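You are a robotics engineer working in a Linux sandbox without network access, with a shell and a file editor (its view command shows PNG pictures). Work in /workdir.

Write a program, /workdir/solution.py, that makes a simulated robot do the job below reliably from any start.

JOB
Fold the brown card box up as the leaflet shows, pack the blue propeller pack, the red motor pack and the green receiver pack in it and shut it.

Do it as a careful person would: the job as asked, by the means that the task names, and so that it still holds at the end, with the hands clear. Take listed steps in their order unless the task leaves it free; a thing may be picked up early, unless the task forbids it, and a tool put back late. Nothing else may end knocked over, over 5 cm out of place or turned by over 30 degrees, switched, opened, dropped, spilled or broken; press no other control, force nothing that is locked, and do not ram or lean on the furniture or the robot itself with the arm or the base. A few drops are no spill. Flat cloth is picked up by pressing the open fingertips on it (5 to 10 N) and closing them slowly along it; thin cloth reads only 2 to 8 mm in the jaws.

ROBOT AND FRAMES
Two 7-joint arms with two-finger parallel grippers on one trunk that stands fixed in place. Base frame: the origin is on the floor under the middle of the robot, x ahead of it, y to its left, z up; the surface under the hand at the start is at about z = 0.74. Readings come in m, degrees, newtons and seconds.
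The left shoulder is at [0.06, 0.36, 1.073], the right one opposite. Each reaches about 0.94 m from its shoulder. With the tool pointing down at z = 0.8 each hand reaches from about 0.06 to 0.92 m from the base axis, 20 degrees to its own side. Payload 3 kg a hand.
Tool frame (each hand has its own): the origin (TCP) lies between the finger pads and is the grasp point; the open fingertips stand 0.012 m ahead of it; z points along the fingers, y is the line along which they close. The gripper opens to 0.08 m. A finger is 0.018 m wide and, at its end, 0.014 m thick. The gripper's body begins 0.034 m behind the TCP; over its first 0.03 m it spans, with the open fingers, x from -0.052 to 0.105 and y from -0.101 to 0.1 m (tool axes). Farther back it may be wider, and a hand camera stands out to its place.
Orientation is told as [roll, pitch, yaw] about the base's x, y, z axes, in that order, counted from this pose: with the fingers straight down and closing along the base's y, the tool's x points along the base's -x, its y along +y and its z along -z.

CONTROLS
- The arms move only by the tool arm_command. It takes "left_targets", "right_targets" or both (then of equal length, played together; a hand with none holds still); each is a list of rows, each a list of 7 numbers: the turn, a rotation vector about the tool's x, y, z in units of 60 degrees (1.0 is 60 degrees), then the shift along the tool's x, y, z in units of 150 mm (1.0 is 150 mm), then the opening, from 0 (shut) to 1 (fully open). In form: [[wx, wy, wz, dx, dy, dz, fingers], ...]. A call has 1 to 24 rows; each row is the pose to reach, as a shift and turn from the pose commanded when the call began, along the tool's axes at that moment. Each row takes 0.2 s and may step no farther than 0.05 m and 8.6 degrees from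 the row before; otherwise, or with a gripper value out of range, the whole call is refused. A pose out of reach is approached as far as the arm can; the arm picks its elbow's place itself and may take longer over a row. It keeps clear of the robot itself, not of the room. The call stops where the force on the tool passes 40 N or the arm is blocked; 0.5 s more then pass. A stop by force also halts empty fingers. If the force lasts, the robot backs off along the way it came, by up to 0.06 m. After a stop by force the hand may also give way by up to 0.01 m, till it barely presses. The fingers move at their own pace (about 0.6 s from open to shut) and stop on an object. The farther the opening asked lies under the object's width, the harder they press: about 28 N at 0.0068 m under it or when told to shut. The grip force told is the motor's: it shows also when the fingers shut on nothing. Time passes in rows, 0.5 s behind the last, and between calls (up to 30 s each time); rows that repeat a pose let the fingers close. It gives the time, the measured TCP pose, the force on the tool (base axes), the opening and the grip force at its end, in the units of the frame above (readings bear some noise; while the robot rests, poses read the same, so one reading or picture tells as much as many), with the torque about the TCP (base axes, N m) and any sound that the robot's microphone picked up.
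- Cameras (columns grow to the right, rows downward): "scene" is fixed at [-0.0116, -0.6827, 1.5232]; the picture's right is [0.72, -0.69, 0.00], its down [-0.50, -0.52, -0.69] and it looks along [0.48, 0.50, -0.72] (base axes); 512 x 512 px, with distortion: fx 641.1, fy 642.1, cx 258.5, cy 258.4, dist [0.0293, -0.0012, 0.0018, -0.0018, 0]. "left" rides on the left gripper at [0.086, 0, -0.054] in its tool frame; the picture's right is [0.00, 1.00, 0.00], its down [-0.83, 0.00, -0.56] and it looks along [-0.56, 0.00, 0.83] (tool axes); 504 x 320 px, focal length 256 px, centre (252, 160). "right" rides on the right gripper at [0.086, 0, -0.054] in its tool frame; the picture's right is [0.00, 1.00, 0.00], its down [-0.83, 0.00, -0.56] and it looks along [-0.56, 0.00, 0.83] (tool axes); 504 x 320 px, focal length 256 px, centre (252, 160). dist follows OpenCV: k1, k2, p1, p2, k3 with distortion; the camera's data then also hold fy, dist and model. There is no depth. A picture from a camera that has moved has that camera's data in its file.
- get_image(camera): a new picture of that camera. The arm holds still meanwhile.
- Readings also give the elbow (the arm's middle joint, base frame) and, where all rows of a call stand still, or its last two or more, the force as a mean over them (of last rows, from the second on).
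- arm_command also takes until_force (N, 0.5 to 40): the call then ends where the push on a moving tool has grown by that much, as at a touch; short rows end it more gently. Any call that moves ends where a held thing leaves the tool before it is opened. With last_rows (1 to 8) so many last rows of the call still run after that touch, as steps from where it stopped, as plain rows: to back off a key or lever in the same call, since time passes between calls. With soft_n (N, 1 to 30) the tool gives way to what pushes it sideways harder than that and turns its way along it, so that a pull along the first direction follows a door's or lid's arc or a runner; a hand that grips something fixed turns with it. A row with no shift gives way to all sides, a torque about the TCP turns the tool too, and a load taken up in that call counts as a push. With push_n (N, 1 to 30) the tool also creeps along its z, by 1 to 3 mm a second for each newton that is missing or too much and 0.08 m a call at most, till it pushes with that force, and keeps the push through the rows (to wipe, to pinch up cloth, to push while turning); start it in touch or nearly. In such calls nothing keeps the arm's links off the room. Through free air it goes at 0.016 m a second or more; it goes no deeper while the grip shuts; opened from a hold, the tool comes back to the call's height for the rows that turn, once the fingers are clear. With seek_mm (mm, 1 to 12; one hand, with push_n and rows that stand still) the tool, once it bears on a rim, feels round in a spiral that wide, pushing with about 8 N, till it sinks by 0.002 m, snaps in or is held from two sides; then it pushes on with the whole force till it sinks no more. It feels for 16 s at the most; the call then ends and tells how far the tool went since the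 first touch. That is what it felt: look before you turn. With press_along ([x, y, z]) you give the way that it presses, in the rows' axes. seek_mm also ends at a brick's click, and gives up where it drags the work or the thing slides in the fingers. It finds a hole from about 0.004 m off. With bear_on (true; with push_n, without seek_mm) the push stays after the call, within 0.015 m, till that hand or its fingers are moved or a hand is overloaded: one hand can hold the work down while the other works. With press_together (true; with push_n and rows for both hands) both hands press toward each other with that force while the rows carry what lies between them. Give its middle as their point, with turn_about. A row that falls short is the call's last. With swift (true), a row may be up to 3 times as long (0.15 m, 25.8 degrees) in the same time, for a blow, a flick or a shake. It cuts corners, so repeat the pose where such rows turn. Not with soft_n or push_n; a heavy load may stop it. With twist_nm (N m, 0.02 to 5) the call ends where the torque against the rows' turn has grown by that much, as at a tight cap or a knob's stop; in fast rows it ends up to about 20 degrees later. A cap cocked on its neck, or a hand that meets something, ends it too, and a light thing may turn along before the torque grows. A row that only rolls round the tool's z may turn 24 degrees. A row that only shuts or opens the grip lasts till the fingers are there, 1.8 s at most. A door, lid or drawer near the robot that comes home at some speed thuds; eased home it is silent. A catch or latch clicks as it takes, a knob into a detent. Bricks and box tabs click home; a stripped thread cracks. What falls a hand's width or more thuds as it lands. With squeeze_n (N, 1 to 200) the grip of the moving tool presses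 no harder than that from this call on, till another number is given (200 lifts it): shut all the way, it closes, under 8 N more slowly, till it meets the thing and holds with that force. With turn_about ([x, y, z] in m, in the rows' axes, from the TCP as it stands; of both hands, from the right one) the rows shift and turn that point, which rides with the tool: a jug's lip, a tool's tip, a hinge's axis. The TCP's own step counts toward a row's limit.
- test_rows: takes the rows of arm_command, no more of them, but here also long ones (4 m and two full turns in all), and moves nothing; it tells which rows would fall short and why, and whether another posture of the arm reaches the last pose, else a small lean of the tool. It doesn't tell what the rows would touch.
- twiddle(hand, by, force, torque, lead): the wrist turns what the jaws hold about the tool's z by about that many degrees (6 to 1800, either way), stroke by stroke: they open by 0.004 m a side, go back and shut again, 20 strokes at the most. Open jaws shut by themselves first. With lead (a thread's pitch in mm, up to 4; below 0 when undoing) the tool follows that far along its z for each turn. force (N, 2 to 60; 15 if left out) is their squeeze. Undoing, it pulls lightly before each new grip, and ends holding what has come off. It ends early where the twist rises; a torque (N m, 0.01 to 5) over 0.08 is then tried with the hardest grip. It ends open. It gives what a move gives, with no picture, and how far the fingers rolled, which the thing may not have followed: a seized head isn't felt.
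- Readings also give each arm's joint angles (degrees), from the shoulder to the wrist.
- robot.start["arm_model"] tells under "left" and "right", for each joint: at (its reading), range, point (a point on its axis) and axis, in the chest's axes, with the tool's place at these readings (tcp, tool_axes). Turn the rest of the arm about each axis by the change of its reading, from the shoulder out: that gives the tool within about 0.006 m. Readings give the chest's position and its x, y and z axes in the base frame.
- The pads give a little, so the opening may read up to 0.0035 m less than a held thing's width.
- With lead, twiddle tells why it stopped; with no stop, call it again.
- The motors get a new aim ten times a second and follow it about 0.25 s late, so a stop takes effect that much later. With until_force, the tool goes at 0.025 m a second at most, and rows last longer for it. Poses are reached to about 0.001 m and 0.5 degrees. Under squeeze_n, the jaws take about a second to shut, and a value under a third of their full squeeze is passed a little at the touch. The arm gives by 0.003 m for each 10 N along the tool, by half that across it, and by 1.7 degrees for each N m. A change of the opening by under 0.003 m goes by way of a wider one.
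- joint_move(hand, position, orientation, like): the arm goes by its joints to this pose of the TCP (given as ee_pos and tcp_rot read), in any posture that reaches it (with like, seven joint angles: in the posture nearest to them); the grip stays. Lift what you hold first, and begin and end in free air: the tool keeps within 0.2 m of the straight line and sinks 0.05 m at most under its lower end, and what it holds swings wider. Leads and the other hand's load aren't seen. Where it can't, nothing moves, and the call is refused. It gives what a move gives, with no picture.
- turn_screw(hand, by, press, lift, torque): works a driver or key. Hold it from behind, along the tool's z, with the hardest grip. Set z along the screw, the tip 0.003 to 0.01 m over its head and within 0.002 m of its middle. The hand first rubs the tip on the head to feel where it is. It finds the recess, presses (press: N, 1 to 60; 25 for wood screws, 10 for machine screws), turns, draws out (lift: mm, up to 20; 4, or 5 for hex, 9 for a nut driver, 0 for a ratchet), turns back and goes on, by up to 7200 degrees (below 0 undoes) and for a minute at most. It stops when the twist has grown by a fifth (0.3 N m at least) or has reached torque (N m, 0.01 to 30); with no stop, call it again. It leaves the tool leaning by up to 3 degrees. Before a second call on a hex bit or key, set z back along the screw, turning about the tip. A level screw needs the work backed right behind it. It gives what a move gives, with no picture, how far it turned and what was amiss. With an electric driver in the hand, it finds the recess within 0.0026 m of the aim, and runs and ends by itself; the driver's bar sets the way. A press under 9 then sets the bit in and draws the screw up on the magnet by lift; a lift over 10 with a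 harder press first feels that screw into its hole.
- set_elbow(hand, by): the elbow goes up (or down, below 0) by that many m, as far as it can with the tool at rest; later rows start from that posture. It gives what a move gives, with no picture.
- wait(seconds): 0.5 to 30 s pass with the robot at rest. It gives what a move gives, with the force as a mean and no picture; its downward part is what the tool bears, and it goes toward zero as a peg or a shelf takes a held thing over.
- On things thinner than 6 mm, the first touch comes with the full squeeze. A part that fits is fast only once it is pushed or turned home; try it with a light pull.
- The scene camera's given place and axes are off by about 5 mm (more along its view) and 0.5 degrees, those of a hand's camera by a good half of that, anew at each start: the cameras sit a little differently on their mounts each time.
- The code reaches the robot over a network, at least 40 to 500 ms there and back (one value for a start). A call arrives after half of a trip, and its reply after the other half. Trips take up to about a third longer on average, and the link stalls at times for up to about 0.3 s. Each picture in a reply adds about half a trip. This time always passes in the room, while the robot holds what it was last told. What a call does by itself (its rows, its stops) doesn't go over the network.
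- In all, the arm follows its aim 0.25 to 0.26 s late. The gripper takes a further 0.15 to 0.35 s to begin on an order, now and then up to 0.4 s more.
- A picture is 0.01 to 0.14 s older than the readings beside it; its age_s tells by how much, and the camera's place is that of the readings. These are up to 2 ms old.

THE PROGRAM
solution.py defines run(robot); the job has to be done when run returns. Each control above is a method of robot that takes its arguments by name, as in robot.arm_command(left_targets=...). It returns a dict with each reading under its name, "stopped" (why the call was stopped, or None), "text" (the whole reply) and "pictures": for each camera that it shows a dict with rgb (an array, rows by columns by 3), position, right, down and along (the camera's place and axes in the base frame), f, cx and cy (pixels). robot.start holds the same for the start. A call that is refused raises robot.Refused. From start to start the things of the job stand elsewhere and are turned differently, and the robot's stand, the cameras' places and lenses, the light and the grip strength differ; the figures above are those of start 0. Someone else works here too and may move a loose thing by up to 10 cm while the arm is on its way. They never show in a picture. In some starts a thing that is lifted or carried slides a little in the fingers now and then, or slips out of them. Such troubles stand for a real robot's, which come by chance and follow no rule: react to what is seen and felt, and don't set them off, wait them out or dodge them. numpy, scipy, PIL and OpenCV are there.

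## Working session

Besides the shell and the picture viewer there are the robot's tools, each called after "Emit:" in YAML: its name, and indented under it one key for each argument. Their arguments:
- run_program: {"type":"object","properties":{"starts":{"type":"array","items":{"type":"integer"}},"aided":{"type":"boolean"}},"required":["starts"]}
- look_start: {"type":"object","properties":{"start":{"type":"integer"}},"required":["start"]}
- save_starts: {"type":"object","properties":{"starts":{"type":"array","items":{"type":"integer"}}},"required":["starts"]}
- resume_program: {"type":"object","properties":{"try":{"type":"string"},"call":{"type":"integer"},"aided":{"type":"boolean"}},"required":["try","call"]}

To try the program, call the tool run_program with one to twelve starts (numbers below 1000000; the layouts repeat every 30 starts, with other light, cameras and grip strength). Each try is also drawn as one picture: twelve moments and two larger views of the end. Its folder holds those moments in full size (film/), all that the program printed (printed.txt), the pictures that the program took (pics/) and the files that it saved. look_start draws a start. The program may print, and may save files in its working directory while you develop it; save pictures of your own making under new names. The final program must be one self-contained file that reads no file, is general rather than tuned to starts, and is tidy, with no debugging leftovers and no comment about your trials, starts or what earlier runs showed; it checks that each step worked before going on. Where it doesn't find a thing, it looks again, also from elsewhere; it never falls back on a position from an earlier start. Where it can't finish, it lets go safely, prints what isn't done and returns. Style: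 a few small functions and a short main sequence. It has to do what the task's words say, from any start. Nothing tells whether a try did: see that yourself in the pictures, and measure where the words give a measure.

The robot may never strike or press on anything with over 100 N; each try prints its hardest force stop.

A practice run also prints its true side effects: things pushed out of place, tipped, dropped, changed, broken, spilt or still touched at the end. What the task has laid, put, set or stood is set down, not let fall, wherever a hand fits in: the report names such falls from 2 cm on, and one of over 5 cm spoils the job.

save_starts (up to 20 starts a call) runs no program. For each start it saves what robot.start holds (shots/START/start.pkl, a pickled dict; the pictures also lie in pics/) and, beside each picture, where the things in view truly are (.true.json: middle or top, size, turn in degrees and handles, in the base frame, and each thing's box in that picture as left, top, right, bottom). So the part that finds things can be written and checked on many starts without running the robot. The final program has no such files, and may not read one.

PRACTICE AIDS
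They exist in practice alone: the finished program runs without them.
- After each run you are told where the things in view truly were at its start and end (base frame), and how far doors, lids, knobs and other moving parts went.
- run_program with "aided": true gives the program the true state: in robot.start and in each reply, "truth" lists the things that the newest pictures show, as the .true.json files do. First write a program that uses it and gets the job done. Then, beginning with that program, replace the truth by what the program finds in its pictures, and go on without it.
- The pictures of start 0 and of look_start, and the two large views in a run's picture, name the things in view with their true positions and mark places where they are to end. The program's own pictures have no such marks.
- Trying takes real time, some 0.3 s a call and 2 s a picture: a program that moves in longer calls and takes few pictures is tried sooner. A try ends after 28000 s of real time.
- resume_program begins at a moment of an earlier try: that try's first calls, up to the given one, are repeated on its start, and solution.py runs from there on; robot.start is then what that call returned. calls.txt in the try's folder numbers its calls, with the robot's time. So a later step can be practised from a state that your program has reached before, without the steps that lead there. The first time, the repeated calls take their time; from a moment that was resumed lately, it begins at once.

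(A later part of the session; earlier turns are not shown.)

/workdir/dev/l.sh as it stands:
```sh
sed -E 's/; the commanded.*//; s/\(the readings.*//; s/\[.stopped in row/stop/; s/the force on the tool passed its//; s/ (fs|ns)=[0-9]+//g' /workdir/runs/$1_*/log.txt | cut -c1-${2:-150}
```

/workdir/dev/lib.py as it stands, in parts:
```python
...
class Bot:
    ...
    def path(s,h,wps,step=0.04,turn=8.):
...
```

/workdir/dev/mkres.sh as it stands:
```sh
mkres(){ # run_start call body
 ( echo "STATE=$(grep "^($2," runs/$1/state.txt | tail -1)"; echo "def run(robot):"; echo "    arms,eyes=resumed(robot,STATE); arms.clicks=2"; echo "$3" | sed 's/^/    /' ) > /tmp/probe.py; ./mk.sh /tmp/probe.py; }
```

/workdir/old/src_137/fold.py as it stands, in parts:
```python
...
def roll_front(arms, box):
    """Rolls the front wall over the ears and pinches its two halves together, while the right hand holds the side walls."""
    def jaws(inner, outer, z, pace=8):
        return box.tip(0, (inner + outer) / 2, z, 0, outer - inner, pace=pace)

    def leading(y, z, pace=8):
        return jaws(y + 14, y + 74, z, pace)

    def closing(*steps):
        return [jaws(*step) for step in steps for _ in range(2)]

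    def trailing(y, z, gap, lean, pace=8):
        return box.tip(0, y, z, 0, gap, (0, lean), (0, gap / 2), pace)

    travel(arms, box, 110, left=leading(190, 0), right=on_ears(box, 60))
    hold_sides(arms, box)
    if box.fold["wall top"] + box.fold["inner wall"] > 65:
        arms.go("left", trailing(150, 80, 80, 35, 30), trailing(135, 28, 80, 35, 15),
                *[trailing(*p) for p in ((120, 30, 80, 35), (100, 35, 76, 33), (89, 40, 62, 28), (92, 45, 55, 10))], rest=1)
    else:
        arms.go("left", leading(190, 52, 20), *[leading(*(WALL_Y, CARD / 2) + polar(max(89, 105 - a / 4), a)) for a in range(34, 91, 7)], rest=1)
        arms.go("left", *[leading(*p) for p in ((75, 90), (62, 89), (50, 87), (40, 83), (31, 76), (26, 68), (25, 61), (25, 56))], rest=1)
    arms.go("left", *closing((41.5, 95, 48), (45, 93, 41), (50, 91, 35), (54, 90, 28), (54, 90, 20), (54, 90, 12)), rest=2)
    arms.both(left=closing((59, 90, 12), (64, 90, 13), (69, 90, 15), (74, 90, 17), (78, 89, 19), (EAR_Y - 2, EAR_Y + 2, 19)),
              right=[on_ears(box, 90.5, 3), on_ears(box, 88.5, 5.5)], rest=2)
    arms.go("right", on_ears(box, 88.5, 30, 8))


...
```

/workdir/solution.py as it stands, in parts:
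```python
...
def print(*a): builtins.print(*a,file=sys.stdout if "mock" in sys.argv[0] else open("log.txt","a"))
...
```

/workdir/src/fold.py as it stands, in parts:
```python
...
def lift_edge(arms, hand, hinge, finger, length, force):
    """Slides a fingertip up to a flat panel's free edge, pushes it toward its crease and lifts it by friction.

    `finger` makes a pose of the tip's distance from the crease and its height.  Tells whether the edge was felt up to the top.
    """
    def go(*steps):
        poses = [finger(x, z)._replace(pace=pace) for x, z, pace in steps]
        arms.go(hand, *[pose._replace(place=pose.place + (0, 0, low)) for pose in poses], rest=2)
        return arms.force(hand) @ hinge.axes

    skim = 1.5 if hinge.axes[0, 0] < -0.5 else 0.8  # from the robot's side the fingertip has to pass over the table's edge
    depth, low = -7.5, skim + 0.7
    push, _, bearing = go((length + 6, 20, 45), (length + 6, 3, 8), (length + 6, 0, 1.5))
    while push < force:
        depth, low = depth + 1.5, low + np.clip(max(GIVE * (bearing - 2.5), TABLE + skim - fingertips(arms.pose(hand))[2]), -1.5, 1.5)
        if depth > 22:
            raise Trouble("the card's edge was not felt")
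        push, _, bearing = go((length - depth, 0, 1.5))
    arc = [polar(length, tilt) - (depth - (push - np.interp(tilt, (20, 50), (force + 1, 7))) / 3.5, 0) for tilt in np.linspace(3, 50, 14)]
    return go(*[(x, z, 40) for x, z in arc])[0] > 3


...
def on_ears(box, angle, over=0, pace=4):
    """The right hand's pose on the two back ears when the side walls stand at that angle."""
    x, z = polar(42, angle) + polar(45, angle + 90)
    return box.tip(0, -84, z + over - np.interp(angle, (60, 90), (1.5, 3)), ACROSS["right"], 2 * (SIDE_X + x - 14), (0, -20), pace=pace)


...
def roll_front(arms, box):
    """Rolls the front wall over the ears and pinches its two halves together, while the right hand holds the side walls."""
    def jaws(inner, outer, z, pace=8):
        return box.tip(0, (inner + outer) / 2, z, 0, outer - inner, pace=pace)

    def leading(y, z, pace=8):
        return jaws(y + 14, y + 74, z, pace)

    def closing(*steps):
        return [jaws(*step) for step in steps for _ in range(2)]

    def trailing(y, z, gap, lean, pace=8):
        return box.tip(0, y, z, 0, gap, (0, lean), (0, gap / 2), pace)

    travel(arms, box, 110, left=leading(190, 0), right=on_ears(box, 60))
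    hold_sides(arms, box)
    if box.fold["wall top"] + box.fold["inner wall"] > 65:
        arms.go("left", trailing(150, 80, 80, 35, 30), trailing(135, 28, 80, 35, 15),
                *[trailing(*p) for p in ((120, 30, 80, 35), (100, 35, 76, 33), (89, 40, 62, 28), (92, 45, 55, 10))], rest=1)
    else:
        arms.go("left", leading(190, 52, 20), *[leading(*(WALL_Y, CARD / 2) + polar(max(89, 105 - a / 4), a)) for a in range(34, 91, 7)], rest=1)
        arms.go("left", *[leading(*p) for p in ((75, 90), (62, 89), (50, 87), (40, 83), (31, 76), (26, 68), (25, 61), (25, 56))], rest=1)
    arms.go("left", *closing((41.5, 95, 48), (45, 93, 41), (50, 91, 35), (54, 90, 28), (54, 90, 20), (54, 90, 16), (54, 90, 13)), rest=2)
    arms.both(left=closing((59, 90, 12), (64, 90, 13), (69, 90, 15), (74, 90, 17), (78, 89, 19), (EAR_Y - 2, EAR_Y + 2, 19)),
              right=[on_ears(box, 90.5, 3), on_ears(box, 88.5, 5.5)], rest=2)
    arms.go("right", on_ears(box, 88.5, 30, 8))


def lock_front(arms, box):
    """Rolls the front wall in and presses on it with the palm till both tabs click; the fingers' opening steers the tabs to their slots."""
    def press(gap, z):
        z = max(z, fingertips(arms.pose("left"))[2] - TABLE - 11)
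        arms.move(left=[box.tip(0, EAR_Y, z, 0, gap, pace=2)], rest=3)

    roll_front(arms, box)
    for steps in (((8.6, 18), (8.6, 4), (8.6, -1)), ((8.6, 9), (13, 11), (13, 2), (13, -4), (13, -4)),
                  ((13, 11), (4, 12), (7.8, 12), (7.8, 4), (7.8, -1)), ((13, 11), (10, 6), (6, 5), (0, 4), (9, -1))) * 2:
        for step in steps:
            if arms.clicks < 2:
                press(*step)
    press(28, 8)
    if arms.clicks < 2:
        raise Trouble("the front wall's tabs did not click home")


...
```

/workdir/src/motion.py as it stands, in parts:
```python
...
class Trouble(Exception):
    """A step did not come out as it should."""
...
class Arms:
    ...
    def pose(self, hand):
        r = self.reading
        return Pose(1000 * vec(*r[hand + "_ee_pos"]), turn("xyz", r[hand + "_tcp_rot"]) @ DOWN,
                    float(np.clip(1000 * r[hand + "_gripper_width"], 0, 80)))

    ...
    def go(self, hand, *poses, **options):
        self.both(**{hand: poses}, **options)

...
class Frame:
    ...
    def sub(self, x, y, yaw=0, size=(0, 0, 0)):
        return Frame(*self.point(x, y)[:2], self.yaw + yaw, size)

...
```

```bash
cd /workdir; bash dev/l.sh 140 | tail -n +5
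```

```text
[5] roll_front:424 L[-1.  70.7 13.4] g38.8/9 F[ 0 -2  3] rF[ 1  0 17] b[0 0 0]-0 iw=124 wt=10 FW=86 
[6] roll_front:425 L[-0.6 83.6 17.4] g38.1/23 F[-1  0 -3] R[ -1.  -83.2  46.5] g27.1/0 F[0 1 4] b[ 0 14  2]-0 t1 iw=131 wt=2 FW=86 fbe=80 bw=1 nbe=75 
[7] roll_front:427 R[ -0.1 -84.4  70.5] g27.2/0 F[0 0 0] b[ 1 12  8]-0 t3 iw=133 wt=3 FW=87 fbe=80 bw=-2 nbe=75 
[8] press:434 L[-0.1 83.1 16.8] g35.1/22 F[-1  0 -2] b[ 0  9 14]-0 t7 iw=135 wt=4 FW=88 fbe=80 l=-2 bw=-2 nbe=76 
[9] press:434 L[ 0.8 82.4 12.1] g34.0/25 F[-5  5 16] b[ 1  8 12]-0 t8 iw=137 wt=4 FW=89 fbe=80 l=-2 bw=-2 nbe=76 
[10] press:434 L[ 1.2 82.  11.9] g33.7/24 F[-3  5 25] rF[2 0 3] b[ 1  7 12]-0 t8 iw=138 wt=4 FW=89 fbe=80 l=-2 bw=-2 nbe=76 
[11] press:434 L[ 0.8 81.9 12.2] g34.0/23 F[ 3 -2  6] rF[0 0 3] b[ 1  7 12]-0 t8 iw=139 wt=2 FW=89 fbe=80 l=-2 bw=-2 nbe=77 
[12] press:434 L[ 0.1 82.6 12.2] g34.0/24 F[ 1 -2  3] rF[0 1 3] b[ 0  8 12]-0 t8 iw=139 wt=2 FW=89 fbe=80 l=-2 bw=-2 nbe=76 
[13] press:434 L[ 0.5 82.2 12. ] g33.6/23 F[-5  5 22] b[ 1  7 12]-0 t8 iw=139 wt=2 FW=89 fbe=80 l=-2 bw=-2 nbe=76 
[14] press:434 L[ 0.7 81.6 11.9] g33.5/23 F[-5  5 24] b[ 1  7 12]-0 t8 iw=139 wt=2 FW=89 fbe=80 l=-2 bw=-2 nbe=77 
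[15] press:434 L[ 1.1 81.2 11.9] g33.5/23 F[-4  4 23] rF[1 0 2] b[ 1  6 12]-0 t9 iw=139 wt=2 FW=89 fbe=80 l=-2 bw=-2 nbe=77 
[16] press:434 L[ 0.8 81.7 12. ] g33.5/23 F[ 1 -3  5] rF[1 1 3] b[ 1  7 12]-0 t8 iw=140 wt=2 FW=89 fbe=80 l=-2 bw=-2 nbe=77 
[17] press:434 L[-0.3 83.2 12.1] g33.5/23 F[ 2 -2  2] rF[0 1 3] b[ 0  8 12]-0 t8 iw=140 wt=2 FW=89 fbe=80 l=-2 bw=-2 nbe=76 
[18] press:434 L[-0.5 83.3 12.1] g33.5/23 F[ 2 -2  2] rF[0 1 3] b[ 0  8 12]-0 t8 iw=140 wt=2 FW=89 fbe=80 l=-2 bw=-2 nbe=76 
[19] press:434 L[-0.2 83.  11.9] g33.8/23 F[-3  4 19] b[ 0  8 12]-0 t8 iw=140 wt=2 FW=89 fbe=80 l=-2 bw=-2 nbe=76 
[20] press:434 L[ 0.2 82.6 11.7] g33.3/23 F[-3  4 25] rF[1 0 2] b[ 1  8 12]-0 t8 iw=140 wt=2 FW=89 fbe=80 l=-2 bw=-2 nbe=76 
[21] press:434 L[-0.2 82.9 12. ] g33.3/23 F[ 1 -1  3] rF[0 1 3] b[ 0  8 12]-0 t8 iw=140 wt=2 FW=89 fbe=80 l=-2 bw=-2 nbe=76 
[22] press:434 L[-0.1 82.8 11.9] g33.3/23 F[-1  1 14] rF[0 0 3] b[ 0  8 12]-0 t8 iw=140 wt=2 FW=89 fbe=80 l=-2 bw=-2 nbe=76 
[23] press:434 L[-0.1 82.6 11.9] g33.3/22 F[-1  2 16] rF[0 0 3] b[ 0  8 12]-0 t8 iw=140 wt=2 FW=89 fbe=80 l=-2 bw=-2 nbe=76 
[24] press:434 L[ 0.  82.4 11.8] g33.4/22 F[-2  3 20] rF[0 0 3] b[ 0  7 12]-0 t8 iw=140 wt=2 FW=89 fbe=80 l=-2 bw=-2 nbe=76 
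[25] press:434 L[ 0.5 82.  11.9] g33.3/22 F[-4  5 27] rF[1 0 2] b[ 1  7 12]-0 t9 iw=141 wt=2 FW=90 fbe=80 l=-2 bw=-2 nbe=77 
[26] press:434 L[-0.7 82.7 17. ] g33.8/23 F[ 0  0 -4] rF[0 0 3] b[ 0  8 16]-0 t7 iw=142 wt=-2 FW=90 fbe=80 l=-2 bw=-2 nbe=78 
[27] press:434 L[-0.1 82.4 12.2] g33.2/22 F[-4  4 13] b[ 0  7 12]-0 t8 iw=141 wt=1 FW=90 fbe=80 l=-2 bw=-2 nbe=77 
[28] press:434 L[ 0.7 81.8 12.1] g32.5/21 F[-7  7 24] rF[2 0 2] b[ 1  7 12]-0 t9 iw=142 wt=1 FW=90 fbe=80 l=-2 bw=-2 nbe=78 
[29] press:434 L[ 1.1 81.4 12.3] g32.5/22 F[-1  1  8] rF[1 0 3] b[ 1  6 12]-0 t9 iw=142 FW=90 fbe=81 l=-2 bw=-2 nbe=78 
[30] press:434 L[ 1.  81.5 12.3] g32.5/22 F[-1 -1  5] rF[1 0 3] b[ 1  6 12]-0 t9 iw=142 FW=90 fbe=81 l=-2 bw=-2 nbe=78 
[31] press:434 L[ 1.3 81.3 12.2] g32.6/20 F[-3  2 23] rF[1 0 3] b[ 1  6 12]-1 t9 iw=142 wt=1 FW=90 fbe=81 l=-2 bw=-2 nbe=78 
[32] press:434 L[ 1.3 80.8 11.9] g32.6/20 F[-3  4 23] rF[ 2 -1  2] b[ 1  6 12]-1 t9 iw=142 wt=1 FW=90 fbe=82 l=-2 bw=-2 nbe=79 
[33] press:434 L[ 1.5 80.6 11.9] g32.5/20 F[-4  3 25] rF[2 0 3] b[ 1  5 12]-1 t9 iw=142 wt=1 FW=90 fbe=82 l=-2 bw=-2 nbe=79 
[34] press:434 L[ 0.4 82.4 12.4] g32.6/21 F[ 1 -2  3] rF[0 1 3] b[ 1  7 12]-0 t8 iw=142 FW=90 fbe=80 l=-2 bw=-2 nbe=77 
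[35] press:434 L[-0.1 82.9 12.4] g32.6/20 F[ 2 -2  2] rF[0 0 3] b[ 0  8 12]-0 t8 iw=142 FW=90 fbe=80 l=-2 bw=-2 nbe=77 
[36] press:434 L[ 0.  83.1 12.3] g32.6/20 F[ 2 -2  2] rF[0 1 3] b[ 0  8 12]-0 t8 iw=142 FW=90 fbe=80 l=-2 bw=-2 nbe=77 
[37] press:434 L[ 0.  83.  12.1] g32.6/21 F[-2  2 18] b[ 0  8 12]-0 t9 iw=142 wt=1 FW=90 fbe=80 l=-2 bw=-2 nbe=76 
[38] press:434 L[ 0.3 82.5 11.8] g32.3/24 F[-4  4 25] rF[1 0 3] b[ 0  7 12]-0 t9 iw=142 wt=1 FW=90 fbe=80 l=-2 bw=-2 nbe=77 
[39] press:434 L[ 0.4 82.4 12. ] g32.1/24 F[ 1 -2  4] rF[0 0 3] b[ 0  7 12]-0 t9 iw=143 FW=90 fbe=80 l=-2 bw=-2 nbe=77 
[40] press:434 L[ 0.2 82.6 11.9] g32.1/24 F[ 1 -2 12] rF[0 1 4] b[ 0  8 12]-0 t9 iw=143 FW=90 fbe=80 l=-2 bw=-2 nbe=77 
[41] press:434 L[ 0.1 82.8 11.9] g32.1/24 F[ 1 -1 15] rF[0 0 3] b[ 0  8 12]-0 t9 iw=143 FW=90 fbe=80 l=-2 bw=-2 nbe=77 
[42] press:434 L[ 0.2 82.6 11.9] g31.8/24 F[-1  2 18] rF[1 0 3] b[ 0  7 12]-0 t9 iw=143 FW=90 fbe=80 l=-2 bw=-2 nbe=77 
[43] press:434 L[ 0.5 82.4 11.8] g31.9/24 F[-5  2 27] rF[1 0 3] b[ 1  7 12]-0 t9 iw=143 FW=90 fbe=80 l=-2 bw=-2 nbe=77 
[44] press:434 L[ 0.6 82.2 12.1] g32.3/14 F[ 1 -3 10] rF[1 0 3] b[ 1  7 12]-0 t9 iw=142 wt=1 FW=90 fbe=80 l=-2 bw=-2 nbe=77 
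While trying to lock the front wall: the front wall's tabs did not click home
[45] let_go:1224 L[ 0.3 82.1 13.8] g46.3/0 F[0 0 2] b[0 8 0]-1 iw=98 wt=5 FW=76 fbe=80 nbe=78 
[46] let_go:1224 lF[ 1 -1  3] R[ -0.4 -84.4  69.9] g41.2/0 F[0 0 0] b[0 8 0]-1 iw=98 wt=5 FW=75 fbe=80 nbe=78 
[47] travel:215 L[ 22.5  99.3 169.6] g80.0/0 F[ 0  0 -1] R[  28.6 -189.4  169.4] g79.8/0 F[-1  0  0] b[ 0 -9  0]-0 iw=86 ffe=84 wt=5 FW=52 nfe=84 fbe=
SEE[49] box True 0.94 [ 413.7 -159.2   -1.5] err [ 0.6  0.5 -0.1] FW46/52 wt68/5 iw19/86 fs66/66 ffe90/84 fbe91/80 ns66 nfe90/84 nbe91/78 B[-82 341] R
[50] travel:215 L[ -1.3 233.1 108.9] g60.0/0 F[0 0 0] R[ -0.4 -83.8 107.5] g79.8/0 F[-1  0  0] b[-1 -1  0]0 iw=86 ffe=84 wt=5 FW=52 nfe=84 fbe=80 nbe=
[51] hold_sides:396 R[  1.1 -84.3  43.8] g24.4/1 F[ 2  1 10] b[8 0 0]-1 t1 iw=86 wt=5 FW=51 fbe=83 nbe=72 
[52] roll_front:419 L[ 1.  62.5 54.9] g53.2/0 F[-1  0 -1] rF[ 0 -1  2] b[ 9 -9  1]-1 t1 iw=77 wt=3 FW=77 fbe=94 bw=1 nbe=72 stop 19 (left hand): the h
[53] roll_front:419 b[  9 -10   1]0 t1 iw=77 wt=3 FW=74 fbe=95 nbe=72 
[54] roll_front:419 L[-0.1 65.3 50.4] g55.7/1 F[0 1 0] R[  0.9 -83.9  42.4] g23.9/0 F[1 1 9] b[  9 -11   0]0 iw=77 wt=3 FW=73 fbe=95 nbe=72 
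[55] roll_front:424 L[ 1.6 64.7 26.7] g37.7/4 F[-2 -5 27] rF[0 0 8] b[  9 -11  -1]0 iw=81 wt=1 FW=82 nfe=100 fbe=95 nbe=72 
[56] roll_front:425 L[ 1.4 79.7 26.5] g32.9/24 F[ 0 -5 16] R[  0.3 -84.5  45.7] g26.5/0 F[-1  0  2] b[ 8 -3 -1]0 iw=91 wt=-3 FW=75 nfe=93 nbe=72 
[57] roll_front:427 lF[ 1 -2 16] R[  1.5 -83.8  69.8] g27.2/0 F[0 0 0] b[ 8 -3 -1]0 iw=92 wt=-3 FW=74 nbe=72 
[58] press:434 L[ 1.5 81.7 25.7] g32.7/22 F[ 0  1 18] b[ 8 -3 -1]0 iw=93 ffe=87 wt=-3 FW=73 nbe=72 
[59] press:434 L[ 1.6 81.4 25.4] g32.2/22 F[-3  4 23] b[ 8 -3 -1]0 iw=94 wt=-4 FW=73 nbe=72 
[60] press:434 L[ 1.7 80.7 24.4] g32.4/22 F[-5  5 25] b[ 8 -3 -1]0 iw=97 wt=-6 FW=74 nfe=94 nbe=72 
[61] press:434 L[ 2.  80.7 23.8] g32.3/22 F[-4  3 25] b[ 8 -3 -1]0 iw=98 wt=-6 FW=74 nfe=94 nbe=72 
[62] press:434 L[ 2.  80.8 23.3] g32.1/21 F[-2  2 23] b[ 8 -4 -1]0 iw=99 wt=-6 FW=73 nfe=94 nbe=72 
[63] press:434 L[ 1.9 81.  22.9] g32.0/20 F[-3  2 23] b[ 8 -4 -1]0 iw=99 wt=-5 FW=72 nfe=94 nbe=72 
[64] press:434 L[ 2.  81.2 22.4] g32.1/20 F[-3  2 22] b[ 8 -4 -1]0 iw=100 wt=-5 FW=72 nfe=94 nbe=72 
[65] press:434 L[ 1.7 80.9 21.6] g32.0/20 F[-3  3 23] b[ 8 -4 -1]0 iw=100 wt=-5 FW=72 nfe=95 nbe=72 
[66] press:434 L[ 1.9 81.5 21.1] g31.6/24 F[-3  2 22] b[ 8 -4 -1]0 iw=102 wt=-5 FW=71 nfe=94 nbe=72 
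[67] press:434 L[ 1.9 82.  20.7] g30.9/24 F[-2  3 19] b[ 8 -4 -1]0 iw=102 ffe=86 wt=-5 FW=70 nfe=94 nbe=72 
[68] press:434 L[ 1.9 82.  20.8] g30.6/23 F[0 0 0] b[ 8 -5  0]0 iw=104 ffe=85 wt=-6 FW=69 nbe=72 
[69] press:434 L[ 1.9 80.2 18.5] g30.5/22 F[-2  3 36] b[ 8 -5 -1]0 iw=106 ffe=87 wt=-6 FW=70 nfe=95 nbe=72 
[70] press:434 L[ 1.9 79.5 17. ] g30.5/22 F[-3  3 38] b[ 8 -5 -1]0 iw=107 wt=-6 FW=71 nfe=97 nbe=72 
[71] press:434 L[ 1.8 80.2 15.9] g30.0/21 F[ 1 -3 26] b[ 8 -5 -1]0 iw=107 wt=-4 FW=70 nfe=96 nbe=72 
[72] press:434 L[ 1.7 79.8 14.5] g30.0/20 F[ 0 -2 32] b[ 8 -5 -1]0 iw=108 wt=-2 FW=70 nfe=97 nbe=72 
[73] press:434 L[ 1.2 80.5 11.7] g28.0/20 F[-1 -3 31] b[ 7 -6 -1]-1 iw=112 ffe=86 wt=-1 FW=67 nfe=97 nbe=72 
[74] press:434 L[ 1.3 83.7  7.1] g26.8/25 F[-1  5 26] b[ 7 -8  1]-1 t1 iw=117 wt=2 FW=62 bw=-2 nbe=72 
[75] press:434 L[ 1.4 83.6  7. ] g26.8/25 F[-2  7 34] b[ 7 -8  1]-1 t1 iw=117 wt=2 FW=62 bw=-2 nbe=72 
[76] press:434 L[-1.6 84.8  9.4] g26.8/25 F[0 0 0] b[ 4 -5  1]-1 t1 iw=116 wt=2 FW=62 nbe=72 
[77] press:434 L[-0.5 82.6  8.3] g26.9/25 F[-1  1  6] b[ 5 -7 -1]-1 iw=115 wt=2 FW=63 nbe=72 
[78] press:434 L[-0.1 82.6  8.1] g26.9/25 F[-6  5 19] b[ 6 -7 -1]-1 iw=115 wt=2 FW=62 nbe=72 
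[79] press:434 L[ 0.1 82.4  9.2] g26.9/25 F[0 0 0] b[ 6 -7  0]-1 iw=114 wt=2 FW=63 nbe=72 
[80] press:434 L[ 0.1 82.4 11. ] g26.9/25 F[0 0 0] b[ 6 -6  1]-1 t1 iw=114 wt=2 FW=63 nbe=72 
[81] press:434 L[ 0.5 82.4  8.6] g26.9/25 F[-2  2 13] b[ 6 -6 -1]-1 iw=114 wt=2 FW=64 nbe=72 
[82] press:434 L[ 0.8 84.2  7.7] g26.8/25 F[-5  6 22] b[ 6 -6  0]-1 iw=116 wt=2 FW=62 nbe=72 
[83] press:434 L[ 0.9 84.1  7.6] g26.8/25 F[-4  9 23] b[ 6 -7  0]-1 iw=116 wt=2 FW=61 nbe=72 
[84] press:434 L[ 0.4 83.5 11.5] g27.0/25 F[0 0 0] b[ 6 -5  1]-1 t1 iw=114 wt=2 FW=62 nbe=72 
[85] press:434 L[ 0.3 83.5 12.5] g27.0/25 F[0 0 0] b[ 6 -5  2]-1 t1 iw=114 wt=2 FW=62 bw=1 nbe=72 
[86] press:434 L[ 0.3 83.5 12.6] g27.0/25 F[0 0 0] b[ 6 -5  2]-1 t1 iw=114 wt=2 FW=62 bw=1 nbe=72 
[87] press:434 L[ 0.9 82.1  9.1] g27.0/25 F[-3  1  9] b[ 7 -6 -1]-1 iw=113 wt=2 FW=64 nbe=72 
[88] press:434 L[ 0.9 83.   8.4] g27.0/25 F[-4  5 20] b[ 7 -6 -1]-1 iw=114 wt=2 FW=63 nbe=72 
[89] press:434 L[ 0.8 84.1 10.8] g27.0/26 F[0 0 0] b[ 6 -4  1]-1 t1 iw=113 wt=2 FW=64 nbe=72 
[90] press:434 L[ 0.7 82.8  9.3] g27.0/26 F[0 1 6] b[ 7 -5  0]-1 iw=113 wt=2 FW=65 nbe=72 
[91] press:434 L[ 0.7 82.7  9.2] g27.0/25 F[0 1 9] b[ 7 -5 -1]-1 iw=113 wt=2 FW=65 nbe=72 
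[92] press:434 L[ 0.9 82.3  9.2] g27.0/25 F[-3  3 12] b[ 7 -5 -1]-1 iw=113 wt=2 FW=65 nbe=72 
[93] press:434 L[ 1.1 82.4  9. ] g27.0/26 F[-4  7 23] b[ 7 -5 -1]-1 iw=113 wt=2 FW=64 nbe=72 
[94] press:434 L[-0.3 82.7  9.7] g28.1/0 F[1 0 3] b[ 6 -5 -1]0 iw=112 wt=3 FW=64 nbe=72 
While trying to lock the front wall: the front wall's tabs did not click home
[95] let_go:1224 L[-0.7 82.6 10. ] g41.8/0 F[1 0 3] b[ 6 -5 -1]0 iw=112 wt=3 FW=64 nbe=72 
[96] let_go:1224 lF[1 0 3] R[  1.5 -83.9  69.6] g41.1/0 F[0 0 0] b[ 6 -5 -1]0 iw=112 wt=3 FW=64 nbe=72 
[97] travel:215 L[ 21.4 102.1 170.9] g79.7/0 F[0 0 0] R[  29.1 -189.9  170. ] g80.2/0 F[ 0 -1  0] b[  7 -14   0]0 iw=84 FW=52 nbe=72 
SEE[99] box True 0.96 [ 420.4 -172.3   -1.5] err [ 0.2  0.4 -0.1] FW45/52 wt67/0 iw18/84 fs66/66 ns67 nbe91/72 B[-89 354] R[ -6 316] G[178 329]
```

```bash
cd /workdir; python3 - <<'E'
import sys; sys.path.insert(0,'dev'); from ed import sub
sub('src/fold.py',[('(54, 90, 20), (54, 90, 16), (54, 90, 13))','(54, 90, 20), (54, 90, 12))'),
('(force + 1, 7)','(force, 7)'),
('((75, 90), (62, 89), (50, 87), (40, 83), (31, 76), (26, 68), (25, 61), (25, 56))','((82, 76), (72, 72), (62, 74), (50, 76), (40, 76), (31, 74), (26, 68), (25, 61), (25, 56))')])
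E
. dev/mkres.sh; mkres 137_start270 154 "arms.clicks=0
with suppress(Trouble): lock_front(arms,eyes.box)"
```

```text
built
```

Emit:
resume_program:
  try: "137_start270"
  call: 154
  aided: true

```text
start 270: the program ran to its end; ended at 456 s after 48 calls; force stops 1, the hardest at 43 N; side effects: spares box inner is still touched; spares box roll is still touched; picture: runs/141_start270/film.png
truly, at the start (base frame, m): brown card box middle [0.48, -0.162, 0.741], turned -178.0 degrees; blue propeller pack middle [0.34, 0.184, 0.749], turned -122.0 degrees; brown card box inside top [0.48, -0.164, 0.743], turned -178.0 degrees; red motor pack middle [0.422, 0.145, 0.75], turned 77.0 degrees; green receiver pack middle [0.606, 0.152, 0.748], turned 20.0 degrees; label carton middle [0.733, -0.225, 1.249], turned -94.0 degrees; lens carton middle [0.733, -0.141, 1.247], turned -89.0 degrees; lamp strip carton middle [0.733, -0.317, 1.262], turned -87.0 degrees; box leaflet middle [0.699, -0.17, 0.873], turned -90.0 degrees; brown card box back wall middle [0.484, -0.275, 0.741], turned to -0.0 degrees (shut 90.0, open 0.0); brown card box left back ear middle [0.581, -0.271, 0.741], turned to 0.0 degrees (shut 90.0, open 0.0); brown card box left side middle [0.577, -0.159, 0.741], turned to -0.0 degrees (shut 90.0, open 0.0); brown card box right back ear middle [0.387, -0.278, 0.741], turned to 0.0 degrees (shut 90.0, open 0.0); brown card box lid middle [0.488, -0.382, 0.741], turned to 0.0 degrees (shut 90.0, open 0.0); brown card box right side middle [0.382, -0.166, 0.741], turned to -0.0 degrees (shut 90.0, open 0.0); brown card box left lid wing middle [0.574, -0.382, 0.741], turned to 0.0 degrees (shut 90.0, open 0.0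)
truly, at the end (base frame, m): brown card box middle [0.415, -0.15, 0.742], turned 179.0 degrees; blue propeller pack middle [0.34, 0.184, 0.749], turned -122.0 degrees; brown card box inside top [0.415, -0.152, 0.743], turned 179.0 degrees; red motor pack middle [0.422, 0.145, 0.75], turned 77.0 degrees; green receiver pack middle [0.606, 0.152, 0.748], turned 20.0 degrees; brown card box front wall middle [0.416, -0.063, 0.767], turned to 88.9 degrees (shut 90.0, open 0.0); brown card box inner wall middle [0.416, -0.075, 0.771], turned to 98.6 degrees (shut 90.0, open 0.0); brown card box wall top middle [0.416, -0.066, 0.794], turned to 68.0 degrees (shut 90.0, open 0.0); brown card box right front ear middle [0.373, -0.066, 0.768], turned to 89.5 degrees (shut 90.0, open 0.0); brown card box left front ear middle [0.459, -0.067, 0.768], turned to 89.5 degrees (shut 90.0, open 0.0); brown card box right back ear middle [0.37, -0.235, 0.768], turned to 86.4 degrees (shut 90.0, open 0.0); brown card box left back ear middle [0.458, -0.234, 0.768], turned to 88.7 degrees (shut 90.0, open 0.0); brown card box back wall middle [0.414, -0.262, 0.742], turned to -0.1 degrees (shut 90.0, open 0.0); brown card box right side middle [0.342, -0.149, 0.767], turned to 87.8 degrees (shut 90.0, open 0.0); brown card box left side middle [0.487, -0.151, 0.767], turned to 87.8 degrees (shut 90.0, open 0.0); brown card box lid middle [0.413, -0.369, 0.741], turned to 0.1 degrees (shut 90.0, open 0.0)
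truly, parts that move: brown card box back wall turns from 90 (shut) to 0 (open) degrees: -0 at the start, -1.6 to 6.1 on the way, -0.1 at the end; brown card box left back ear turns from 90 (shut) to 0 (open) degrees: 0 at the start, 0 to 94.1 on the way, 88.7 at the end; brown card box left side turns from 90 (shut) to 0 (open) degrees: -0 at the start, -0 to 92 on the way, 87.8 at the end; brown card box right back ear turns from 90 (shut) to 0 (open) degrees: 0 at the start, 0 to 92.4 on the way, 86.4 at the end; brown card box lid turns from 90 (shut) to 0 (open) degrees: 0 at the start, -0.6 to 0.3 on the way, 0.1 at the end; brown card box right side turns from 90 (shut) to 0 (open) degrees: -0 at the start, -0 to 92 on the way, 87.8 at the end; brown card box left lid wing turns from 90 (shut) to 0 (open) degrees: 0 at the start, 0 to 0.3 on the way, 0.3 at the end; brown card box inner wall turns from 90 (shut) to 0 (open) degrees: 25.3 at the start, 25.3 to 132.5 on the way, 98.6 at the end
```

```bash
cd /workdir; bash dev/l.sh 141 130 | tail -n +3 | head -12; wc -l runs/141*/log.txt
```

```text
[3] roll_front:422 L[  0.2 130.8  90.6] g59.9/0 F[ 0  2 -1] rF[ 0 -1 19] b[0 0 0]-0 iw=34 wt=8 FW=74 
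[4] roll_front:423 L[-1.4 68.7 55.3] g59.9/0 F[ 0 -1  2] rF[ 1 -1 18] b[0 0 0]-0 iw=82 wt=15 FW=90 
[5] roll_front:424 L[ 0.6 70.  32.1] g38.0/5 F[ 1  1 -2] rF[ 2 -1  6] b[2 2 8]-0 t5 iw=126 wt=9 FW=86 bw=6 stop 13 (left hand):  l
[6] roll_front:424 lF[ 0  3 -1] rF[ 0 -1  7] b[ 1  2 10]-0 t6 iw=125 wt=9 FW=86 fbe=94 bw=6 
[7] roll_front:424 L[ 0.3 72.3 13.7] g36.3/2 F[-1  2  5] R[  2.1 -83.9  45. ] g23.9/0 F[ 2  0 17] b[1 2 0]-0 iw=128 wt=10 FW=88 nb
[8] roll_front:425 L[ 0.5 83.8 18.5] g17.4/18 F[-1  1 -1] R[ -0.5 -84.2  47.4] g26.4/0 F[ 1 -1  2] b[1 6 2]-1 t2 iw=132 wt=33 FW=9
[9] roll_front:427 R[  0.7 -84.4  70.3] g26.9/0 F[ 0 -1  0] b[1 1 4]-0 iw=123 wt=55 FW=91 nbe=86 
[10] press:434 L[ 0.4 83.8 18. ] g9.0/25 F[0 0 0] b[1 0 6]-0 t1 iw=121 wt=58 FW=90 bw=-2 nbe=86 
[11] press:434 L[ 0.  82.4 12.8] g9.1/25 F[-5  3 14] b[ 1 -1  0]-0 t1 iw=121 wt=59 FW=90 nbe=86 
[12] press:434 L[ 0.3 82.  12.7] g9.1/25 F[-7  6 25] b[ 1 -1  0]-0 iw=120 wt=60 FW=90 nbe=86 
[13] press:434 L[ 0.7 81.8 12.7] g9.1/25 F[-2  2  9] b[ 2 -1  0]-0 iw=120 wt=60 FW=90 nbe=86 
[14] press:434 L[ 0.3 82.9 11.5] g14.1/2 F[0 0 2] b[2 2 0]1 iw=121 wt=52 FW=90 nbe=86 
48 runs/141_start270/log.txt
```

```bash
cd /workdir; bash dev/l.sh 141 100 | sed -n '15,19p;33,37p' | sed 's/ press:434//; s/ FW.*//'
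```

```text
[15] L[ 0.7 82.6 11.1] g14.5/4 F[-4  6 19] b[2 2 0]1 iw=116 wt=57
[16] L[ 0.9 82.6 10.8] g14.6/5 F[-4  5 23] b[2 2 0]1 iw=112 wt=60
[17] L[ 1.  82.6 10.7] g14.6/5 F[-4  4 22] b[2 2 0]1 iw=111 wt=61
[18] L[ 0.1 82.4 12.3] g13.3/2 F[ 0  0 -1] b[1 2 0]-0 iw=118 wt=56
[19] L[ 0.4 82.7 13.3] g9.0/14 F[0 0 0] b[ 1 -1  2]-0 iw=121 wt=59
[33] L[ 0.6 82.9  9.7] g9.3/3 F[ 1 -1  3] b[1 0 0]-0 iw=110 wt=71
[34] L[-0.3 83.6 11.7] g13.5/1 F[0 0 0] b[0 2 0]-0 iw=116 wt=58
[35] L[ 0.3 82.6 10.1] g14.7/5 F[-5  6 20] b[1 2 0]-0 iw=106 wt=67
[36] L[ 0.4 82.2  9.7] g15.2/6 F[-8  7 25] b[1 2 0]-0 iw=102 wt=70
[37] L[ 0.5 82.1  9.7] g15.2/7 F[-7  6 25] b[1 2 0]-0 iw=102 wt=71
```

```bash
cd /workdir; python3 - <<'E'
import sys; sys.path.insert(0,'dev'); from ed import sub
sub('src/fold.py',[('((82, 76), (72, 72), (62, 74), (50, 76), (40, 76), (31, 74), (26, 68), (25, 61), (25, 56))','((75, 90), (62, 89), (50, 87), (40, 83), (31, 76), (26, 68), (25, 61), (25, 56))'),
('((8.6, 9), (13, 11), (13, 2), (13, -4), (13, -4))','((13, 11), (13, 2), (13, -4), (9.8, -4), (6.6, -4), (3, -4))')])
E
. dev/mkres.sh; mkres 137_start270 154 "arms.clicks=0
with suppress(Trouble): lock_front(arms,eyes.box)"
```

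```text
built
```

Emit:
resume_program:
  try: "137_start270"
  call: 154
  aided: true

```text
start 270: the program ran to its end; ended at 428 s after 33 calls; force stops 1, the hardest at 54 N; side effects: spares box roll is still touched; picture: runs/142_start270/film.png
truly, at the start (base frame, m): brown card box middle [0.48, -0.162, 0.741], turned -178.0 degrees; blue propeller pack middle [0.34, 0.184, 0.749], turned -122.0 degrees; brown card box inside top [0.48, -0.164, 0.743], turned -178.0 degrees; red motor pack middle [0.422, 0.145, 0.75], turned 77.0 degrees; green receiver pack middle [0.606, 0.152, 0.748], turned 20.0 degrees; label carton middle [0.733, -0.225, 1.249], turned -94.0 degrees; lens carton middle [0.733, -0.141, 1.247], turned -89.0 degrees; lamp strip carton middle [0.733, -0.317, 1.262], turned -87.0 degrees; box leaflet middle [0.699, -0.17, 0.873], turned -90.0 degrees; brown card box back wall middle [0.484, -0.275, 0.741], turned to -0.0 degrees (shut 90.0, open 0.0); brown card box left back ear middle [0.581, -0.271, 0.741], turned to 0.0 degrees (shut 90.0, open 0.0); brown card box left side middle [0.577, -0.159, 0.741], turned to -0.0 degrees (shut 90.0, open 0.0); brown card box right back ear middle [0.387, -0.278, 0.741], turned to 0.0 degrees (shut 90.0, open 0.0); brown card box lid middle [0.488, -0.382, 0.741], turned to 0.0 degrees (shut 90.0, open 0.0); brown card box right side middle [0.382, -0.166, 0.741], turned to -0.0 degrees (shut 90.0, open 0.0); brown card box left lid wing middle [0.574, -0.382, 0.741], turned to 0.0 degrees (shut 90.0, open 0.0)
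truly, at the end (base frame, m): brown card box middle [0.415, -0.152, 0.741], turned 179.0 degrees; blue propeller pack middle [0.34, 0.184, 0.749], turned -122.0 degrees; brown card box inside top [0.415, -0.153, 0.743], turned 179.0 degrees; red motor pack middle [0.422, 0.145, 0.75], turned 77.0 degrees; green receiver pack middle [0.606, 0.152, 0.748], turned 20.0 degrees; brown card box front wall middle [0.417, -0.065, 0.767], turned to 89.5 degrees (shut 90.0, open 0.0); brown card box inner wall middle [0.417, -0.072, 0.768], turned to 98.7 degrees (shut 90.0, open 0.0); brown card box wall top middle [0.417, -0.068, 0.793], turned to 80.3 degrees (shut 90.0, open 0.0); brown card box right front ear middle [0.374, -0.068, 0.768], turned to 89.6 degrees (shut 90.0, open 0.0); brown card box left front ear middle [0.46, -0.069, 0.768], turned to 89.6 degrees (shut 90.0, open 0.0); brown card box right back ear middle [0.371, -0.235, 0.768], turned to 88.7 degrees (shut 90.0, open 0.0); brown card box left back ear middle [0.458, -0.236, 0.768], turned to 89.1 degrees (shut 90.0, open 0.0); brown card box back wall middle [0.414, -0.264, 0.741], turned to 0.0 degrees (shut 90.0, open 0.0); brown card box right side middle [0.343, -0.15, 0.767], turned to 88.8 degrees (shut 90.0, open 0.0); brown card box left side middle [0.487, -0.153, 0.767], turned to 88.8 degrees (shut 90.0, open 0.0); brown card box lid middle [0.412, -0.371, 0.741], turned to -0.0 degrees (shut 90.0, open 0.0)
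truly, parts that move: brown card box back wall turns from 90 (shut) to 0 (open) degrees: -0 at the start, -1.8 to 1.7 on the way, 0 at the end; brown card box left back ear turns from 90 (shut) to 0 (open) degrees: 0 at the start, 0 to 92.3 on the way, 89.1 at the end; brown card box left side turns from 90 (shut) to 0 (open) degrees: -0 at the start, -0 to 92 on the way, 88.8 at the end; brown card box right back ear turns from 90 (shut) to 0 (open) degrees: 0 at the start, 0 to 90.9 on the way, 88.7 at the end; brown card box lid turns from 90 (shut) to 0 (open) degrees: 0 at the start, -0.7 to 0.1 on the way, -0 at the end; brown card box right side turns from 90 (shut) to 0 (open) degrees: -0 at the start, -0 to 92 on the way, 88.8 at the end; brown card box left lid wing turns from 90 (shut) to 0 (open) degrees: 0 at the start, 0 to 0.3 on the way, 0.3 at the end; brown card box inner wall turns from 90 (shut) to 0 (open) degrees: 25.3 at the start, 25.3 to 129.3 on the way, 98.7 at the end
```

```bash
cd /workdir; bash dev/l.sh 142 200 | tail -n +5 | sed -E 's/ press:434//; s/ (FW|nbe|fbe|bw)=-?[0-9]+//g; s/ (R|rF)\[.* b\[/ b[/' | head -18; wc -l runs/142*/log.txt; tail -2 runs/142*/log.txt | cut -c60-170
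```

```text
[5] roll_front:424 L[-0.  69.2 33. ] g36.6/2 F[-1  1  0] b[1 0 0]-0 t1 iw=120 wt=12 stop 13 (left hand):  limit at 54 N 
[6] roll_front:424 b[ 1 -1  0]-0 iw=118 wt=11 
[7] roll_front:424 L[-0.6 71.4 13.3] g36.4/2 F[ 0 -4  4] b[ 1 -1  0]-0 iw=129 wt=12 
[8] roll_front:425 L[ 0.3 84.2 18. ] g11.1/15 F[-1  1  0] b[0 3 2]-1 t2 iw=125 wt=49 
[9] roll_front:427 b[2 1 6]-0 iw=122 wt=57 
[10] L[-0.  83.1 17.5] g8.7/25 F[0 0 0] b[1 0 4]-0 iw=121 wt=58 
[11] L[ 0.4 82.6 12.9] g8.8/25 F[-5  3 14] b[1 0 0]-0 iw=120 wt=59 
[12] L[ 0.6 82.5 12.8] g8.8/25 F[-7  6 23] b[1 0 0]-0 iw=120 wt=60 
[13] L[ 0.4 82.6 11.3] g13.5/2 F[0 0 1] b[2 2 0]-0 iw=118 wt=56 
[14] L[ 0.7 82.3 10.9] g14.2/3 F[-4  3 19] b[2 1 0]-0 iw=114 wt=59 
[15] L[ 0.9 82.1 10.7] g14.6/4 F[-5  3 22] b[2 1 0]-0 iw=110 wt=63 
[16] L[ 0.9 83.5 10. ] g12.4/9 F[-3  6 22] b[2 1 2]-0 t1 iw=110 wt=66 
[17] L[ 1.4 82.6 10. ] g9.3/7 F[-2  4 22] b[ 2 -1  2]-0 t1 iw=112 wt=68 
[18] L[ 1.4 82.5 10. ] g8.9/26 F[-2  4 22] b[ 3 -1  0]-0 t1 iw=112 wt=68 
[19] L[-0.2 82.9 10.7] g13.7/1 F[0 0 0] b[2 2 0]-0 iw=110 wt=65 
[20] L[-1.1 83.4 12. ] g9.2/15 F[0 0 0] b[1 1 0]-0 iw=117 wt=63 
[21] L[-1.1 83.4 12. ] g9.2/15 F[ 0  0 -1] b[1 1 0]-0 iw=117 wt=63 
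[22] L[-0.2 82.6 10.7] g9.2/15 F[-5  5 17] b[2 0 0]-0 iw=117 wt=63 
33 runs/142_start270/log.txt
0]-0 iw=99 wt=80 FW=90 fs=89 ns=89 ['heard: click, click']
0]-0 iw=99 wt=80 FW=90 fs=89 ns=89 
```

```bash
cd /workdir; python3 - <<'E'
import sys; sys.path.insert(0,'dev'); from ed import sub
sub('src/fold.py',[('''    arms.go("right", on_ears(box, 88.5, 30, 8))
''','''    arms.go("right", on_ears(box, 88.5, 30, 8))
    if arms.pose("left").gap > 25:
        raise Trouble("the front wall's halves did not come together")
''')])
E
python3 dev/mock.py 0 10 2>&1 | tail -3 | cut -c1-200
cat > fin.sh <<'E'
#!/bin/bash
cd /workdir; cat src/motion.py src/fold.py src/vision.py src/main.py > solution.py; python3 -m py_compile solution.py && wc -l solution.py
python3 - <<'P'
import ast,re,collections
s=open('solution.py').read(); t=ast.parse(s)
loads=collections.Counter([n.id for n in ast.walk(t) if isinstance(n,ast.Name) and isinstance(n.ctx,ast.Load)]+[n.attr for n in ast.walk(t) if isinstance(n,ast.Attribute) and isinstance(n.ctx,ast.Load)])
defs={n.name for n in ast.walk(t) if isinstance(n,(ast.FunctionDef,ast.ClassDef))}|{n.id for n in ast.walk(t) if isinstance(n,ast.Name) and isinstance(n.ctx,ast.Store)}|{(a.asname or a.name) for n in ast.walk(t) if isinstance(n,(ast.Import,ast.ImportFrom)) for a in n.names}|{n.arg for n in ast.walk(t) if isinstance(n,ast.arg)}|{n.name for n in ast.walk(t) if isinstance(n,ast.ExceptHandler)}
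import builtins
print('unused',[d for d in defs if not loads[d]]); print('undefined',{n.id for n in ast.walk(t) if isinstance(n,ast.Name) and n.id not in defs and not hasattr(builtins,n.id)})
for f in ast.walk(t):
    if isinstance(f,ast.FunctionDef):
        l={n.id for n in ast.walk(f) if isinstance(n,ast.Name) and isinstance(n.ctx,ast.Load)}
        u=[a.arg for a in f.args.args if a.arg not in l]+[n.id for n in ast.walk(f) if isinstance(n,ast.Name) and isinstance(n.ctx,ast.Store) and n.id not in l and n.id!='_']
        if u: print(f.name,u)
print('longest line',max(map(len,s.split('\n'))), re.findall(r'truth|open\(|debug',s))
P
E
chmod +x fin.sh; ./fin.sh; cp solution.py old/final_143.py; rm -rf old/src_143; cp -r src old/src_143
```

```text
While trying to shut the lid: the flap came down on the front wall
0 2697 square[ 414. -162.] slide[414. -83.] b0/0 room36  r0/180 room104  g0/0 room19 
10 2823 b0/0 room102 ->[-50. 320.]-90 room22 square[ 350. -208.] shove118 slide[350.  15.] b0/0 room22  r0/90 room27  g0/0 room32 
1300 solution.py
unused ['_', '__init__', 'run']
undefined set()
longest line 154 []
```

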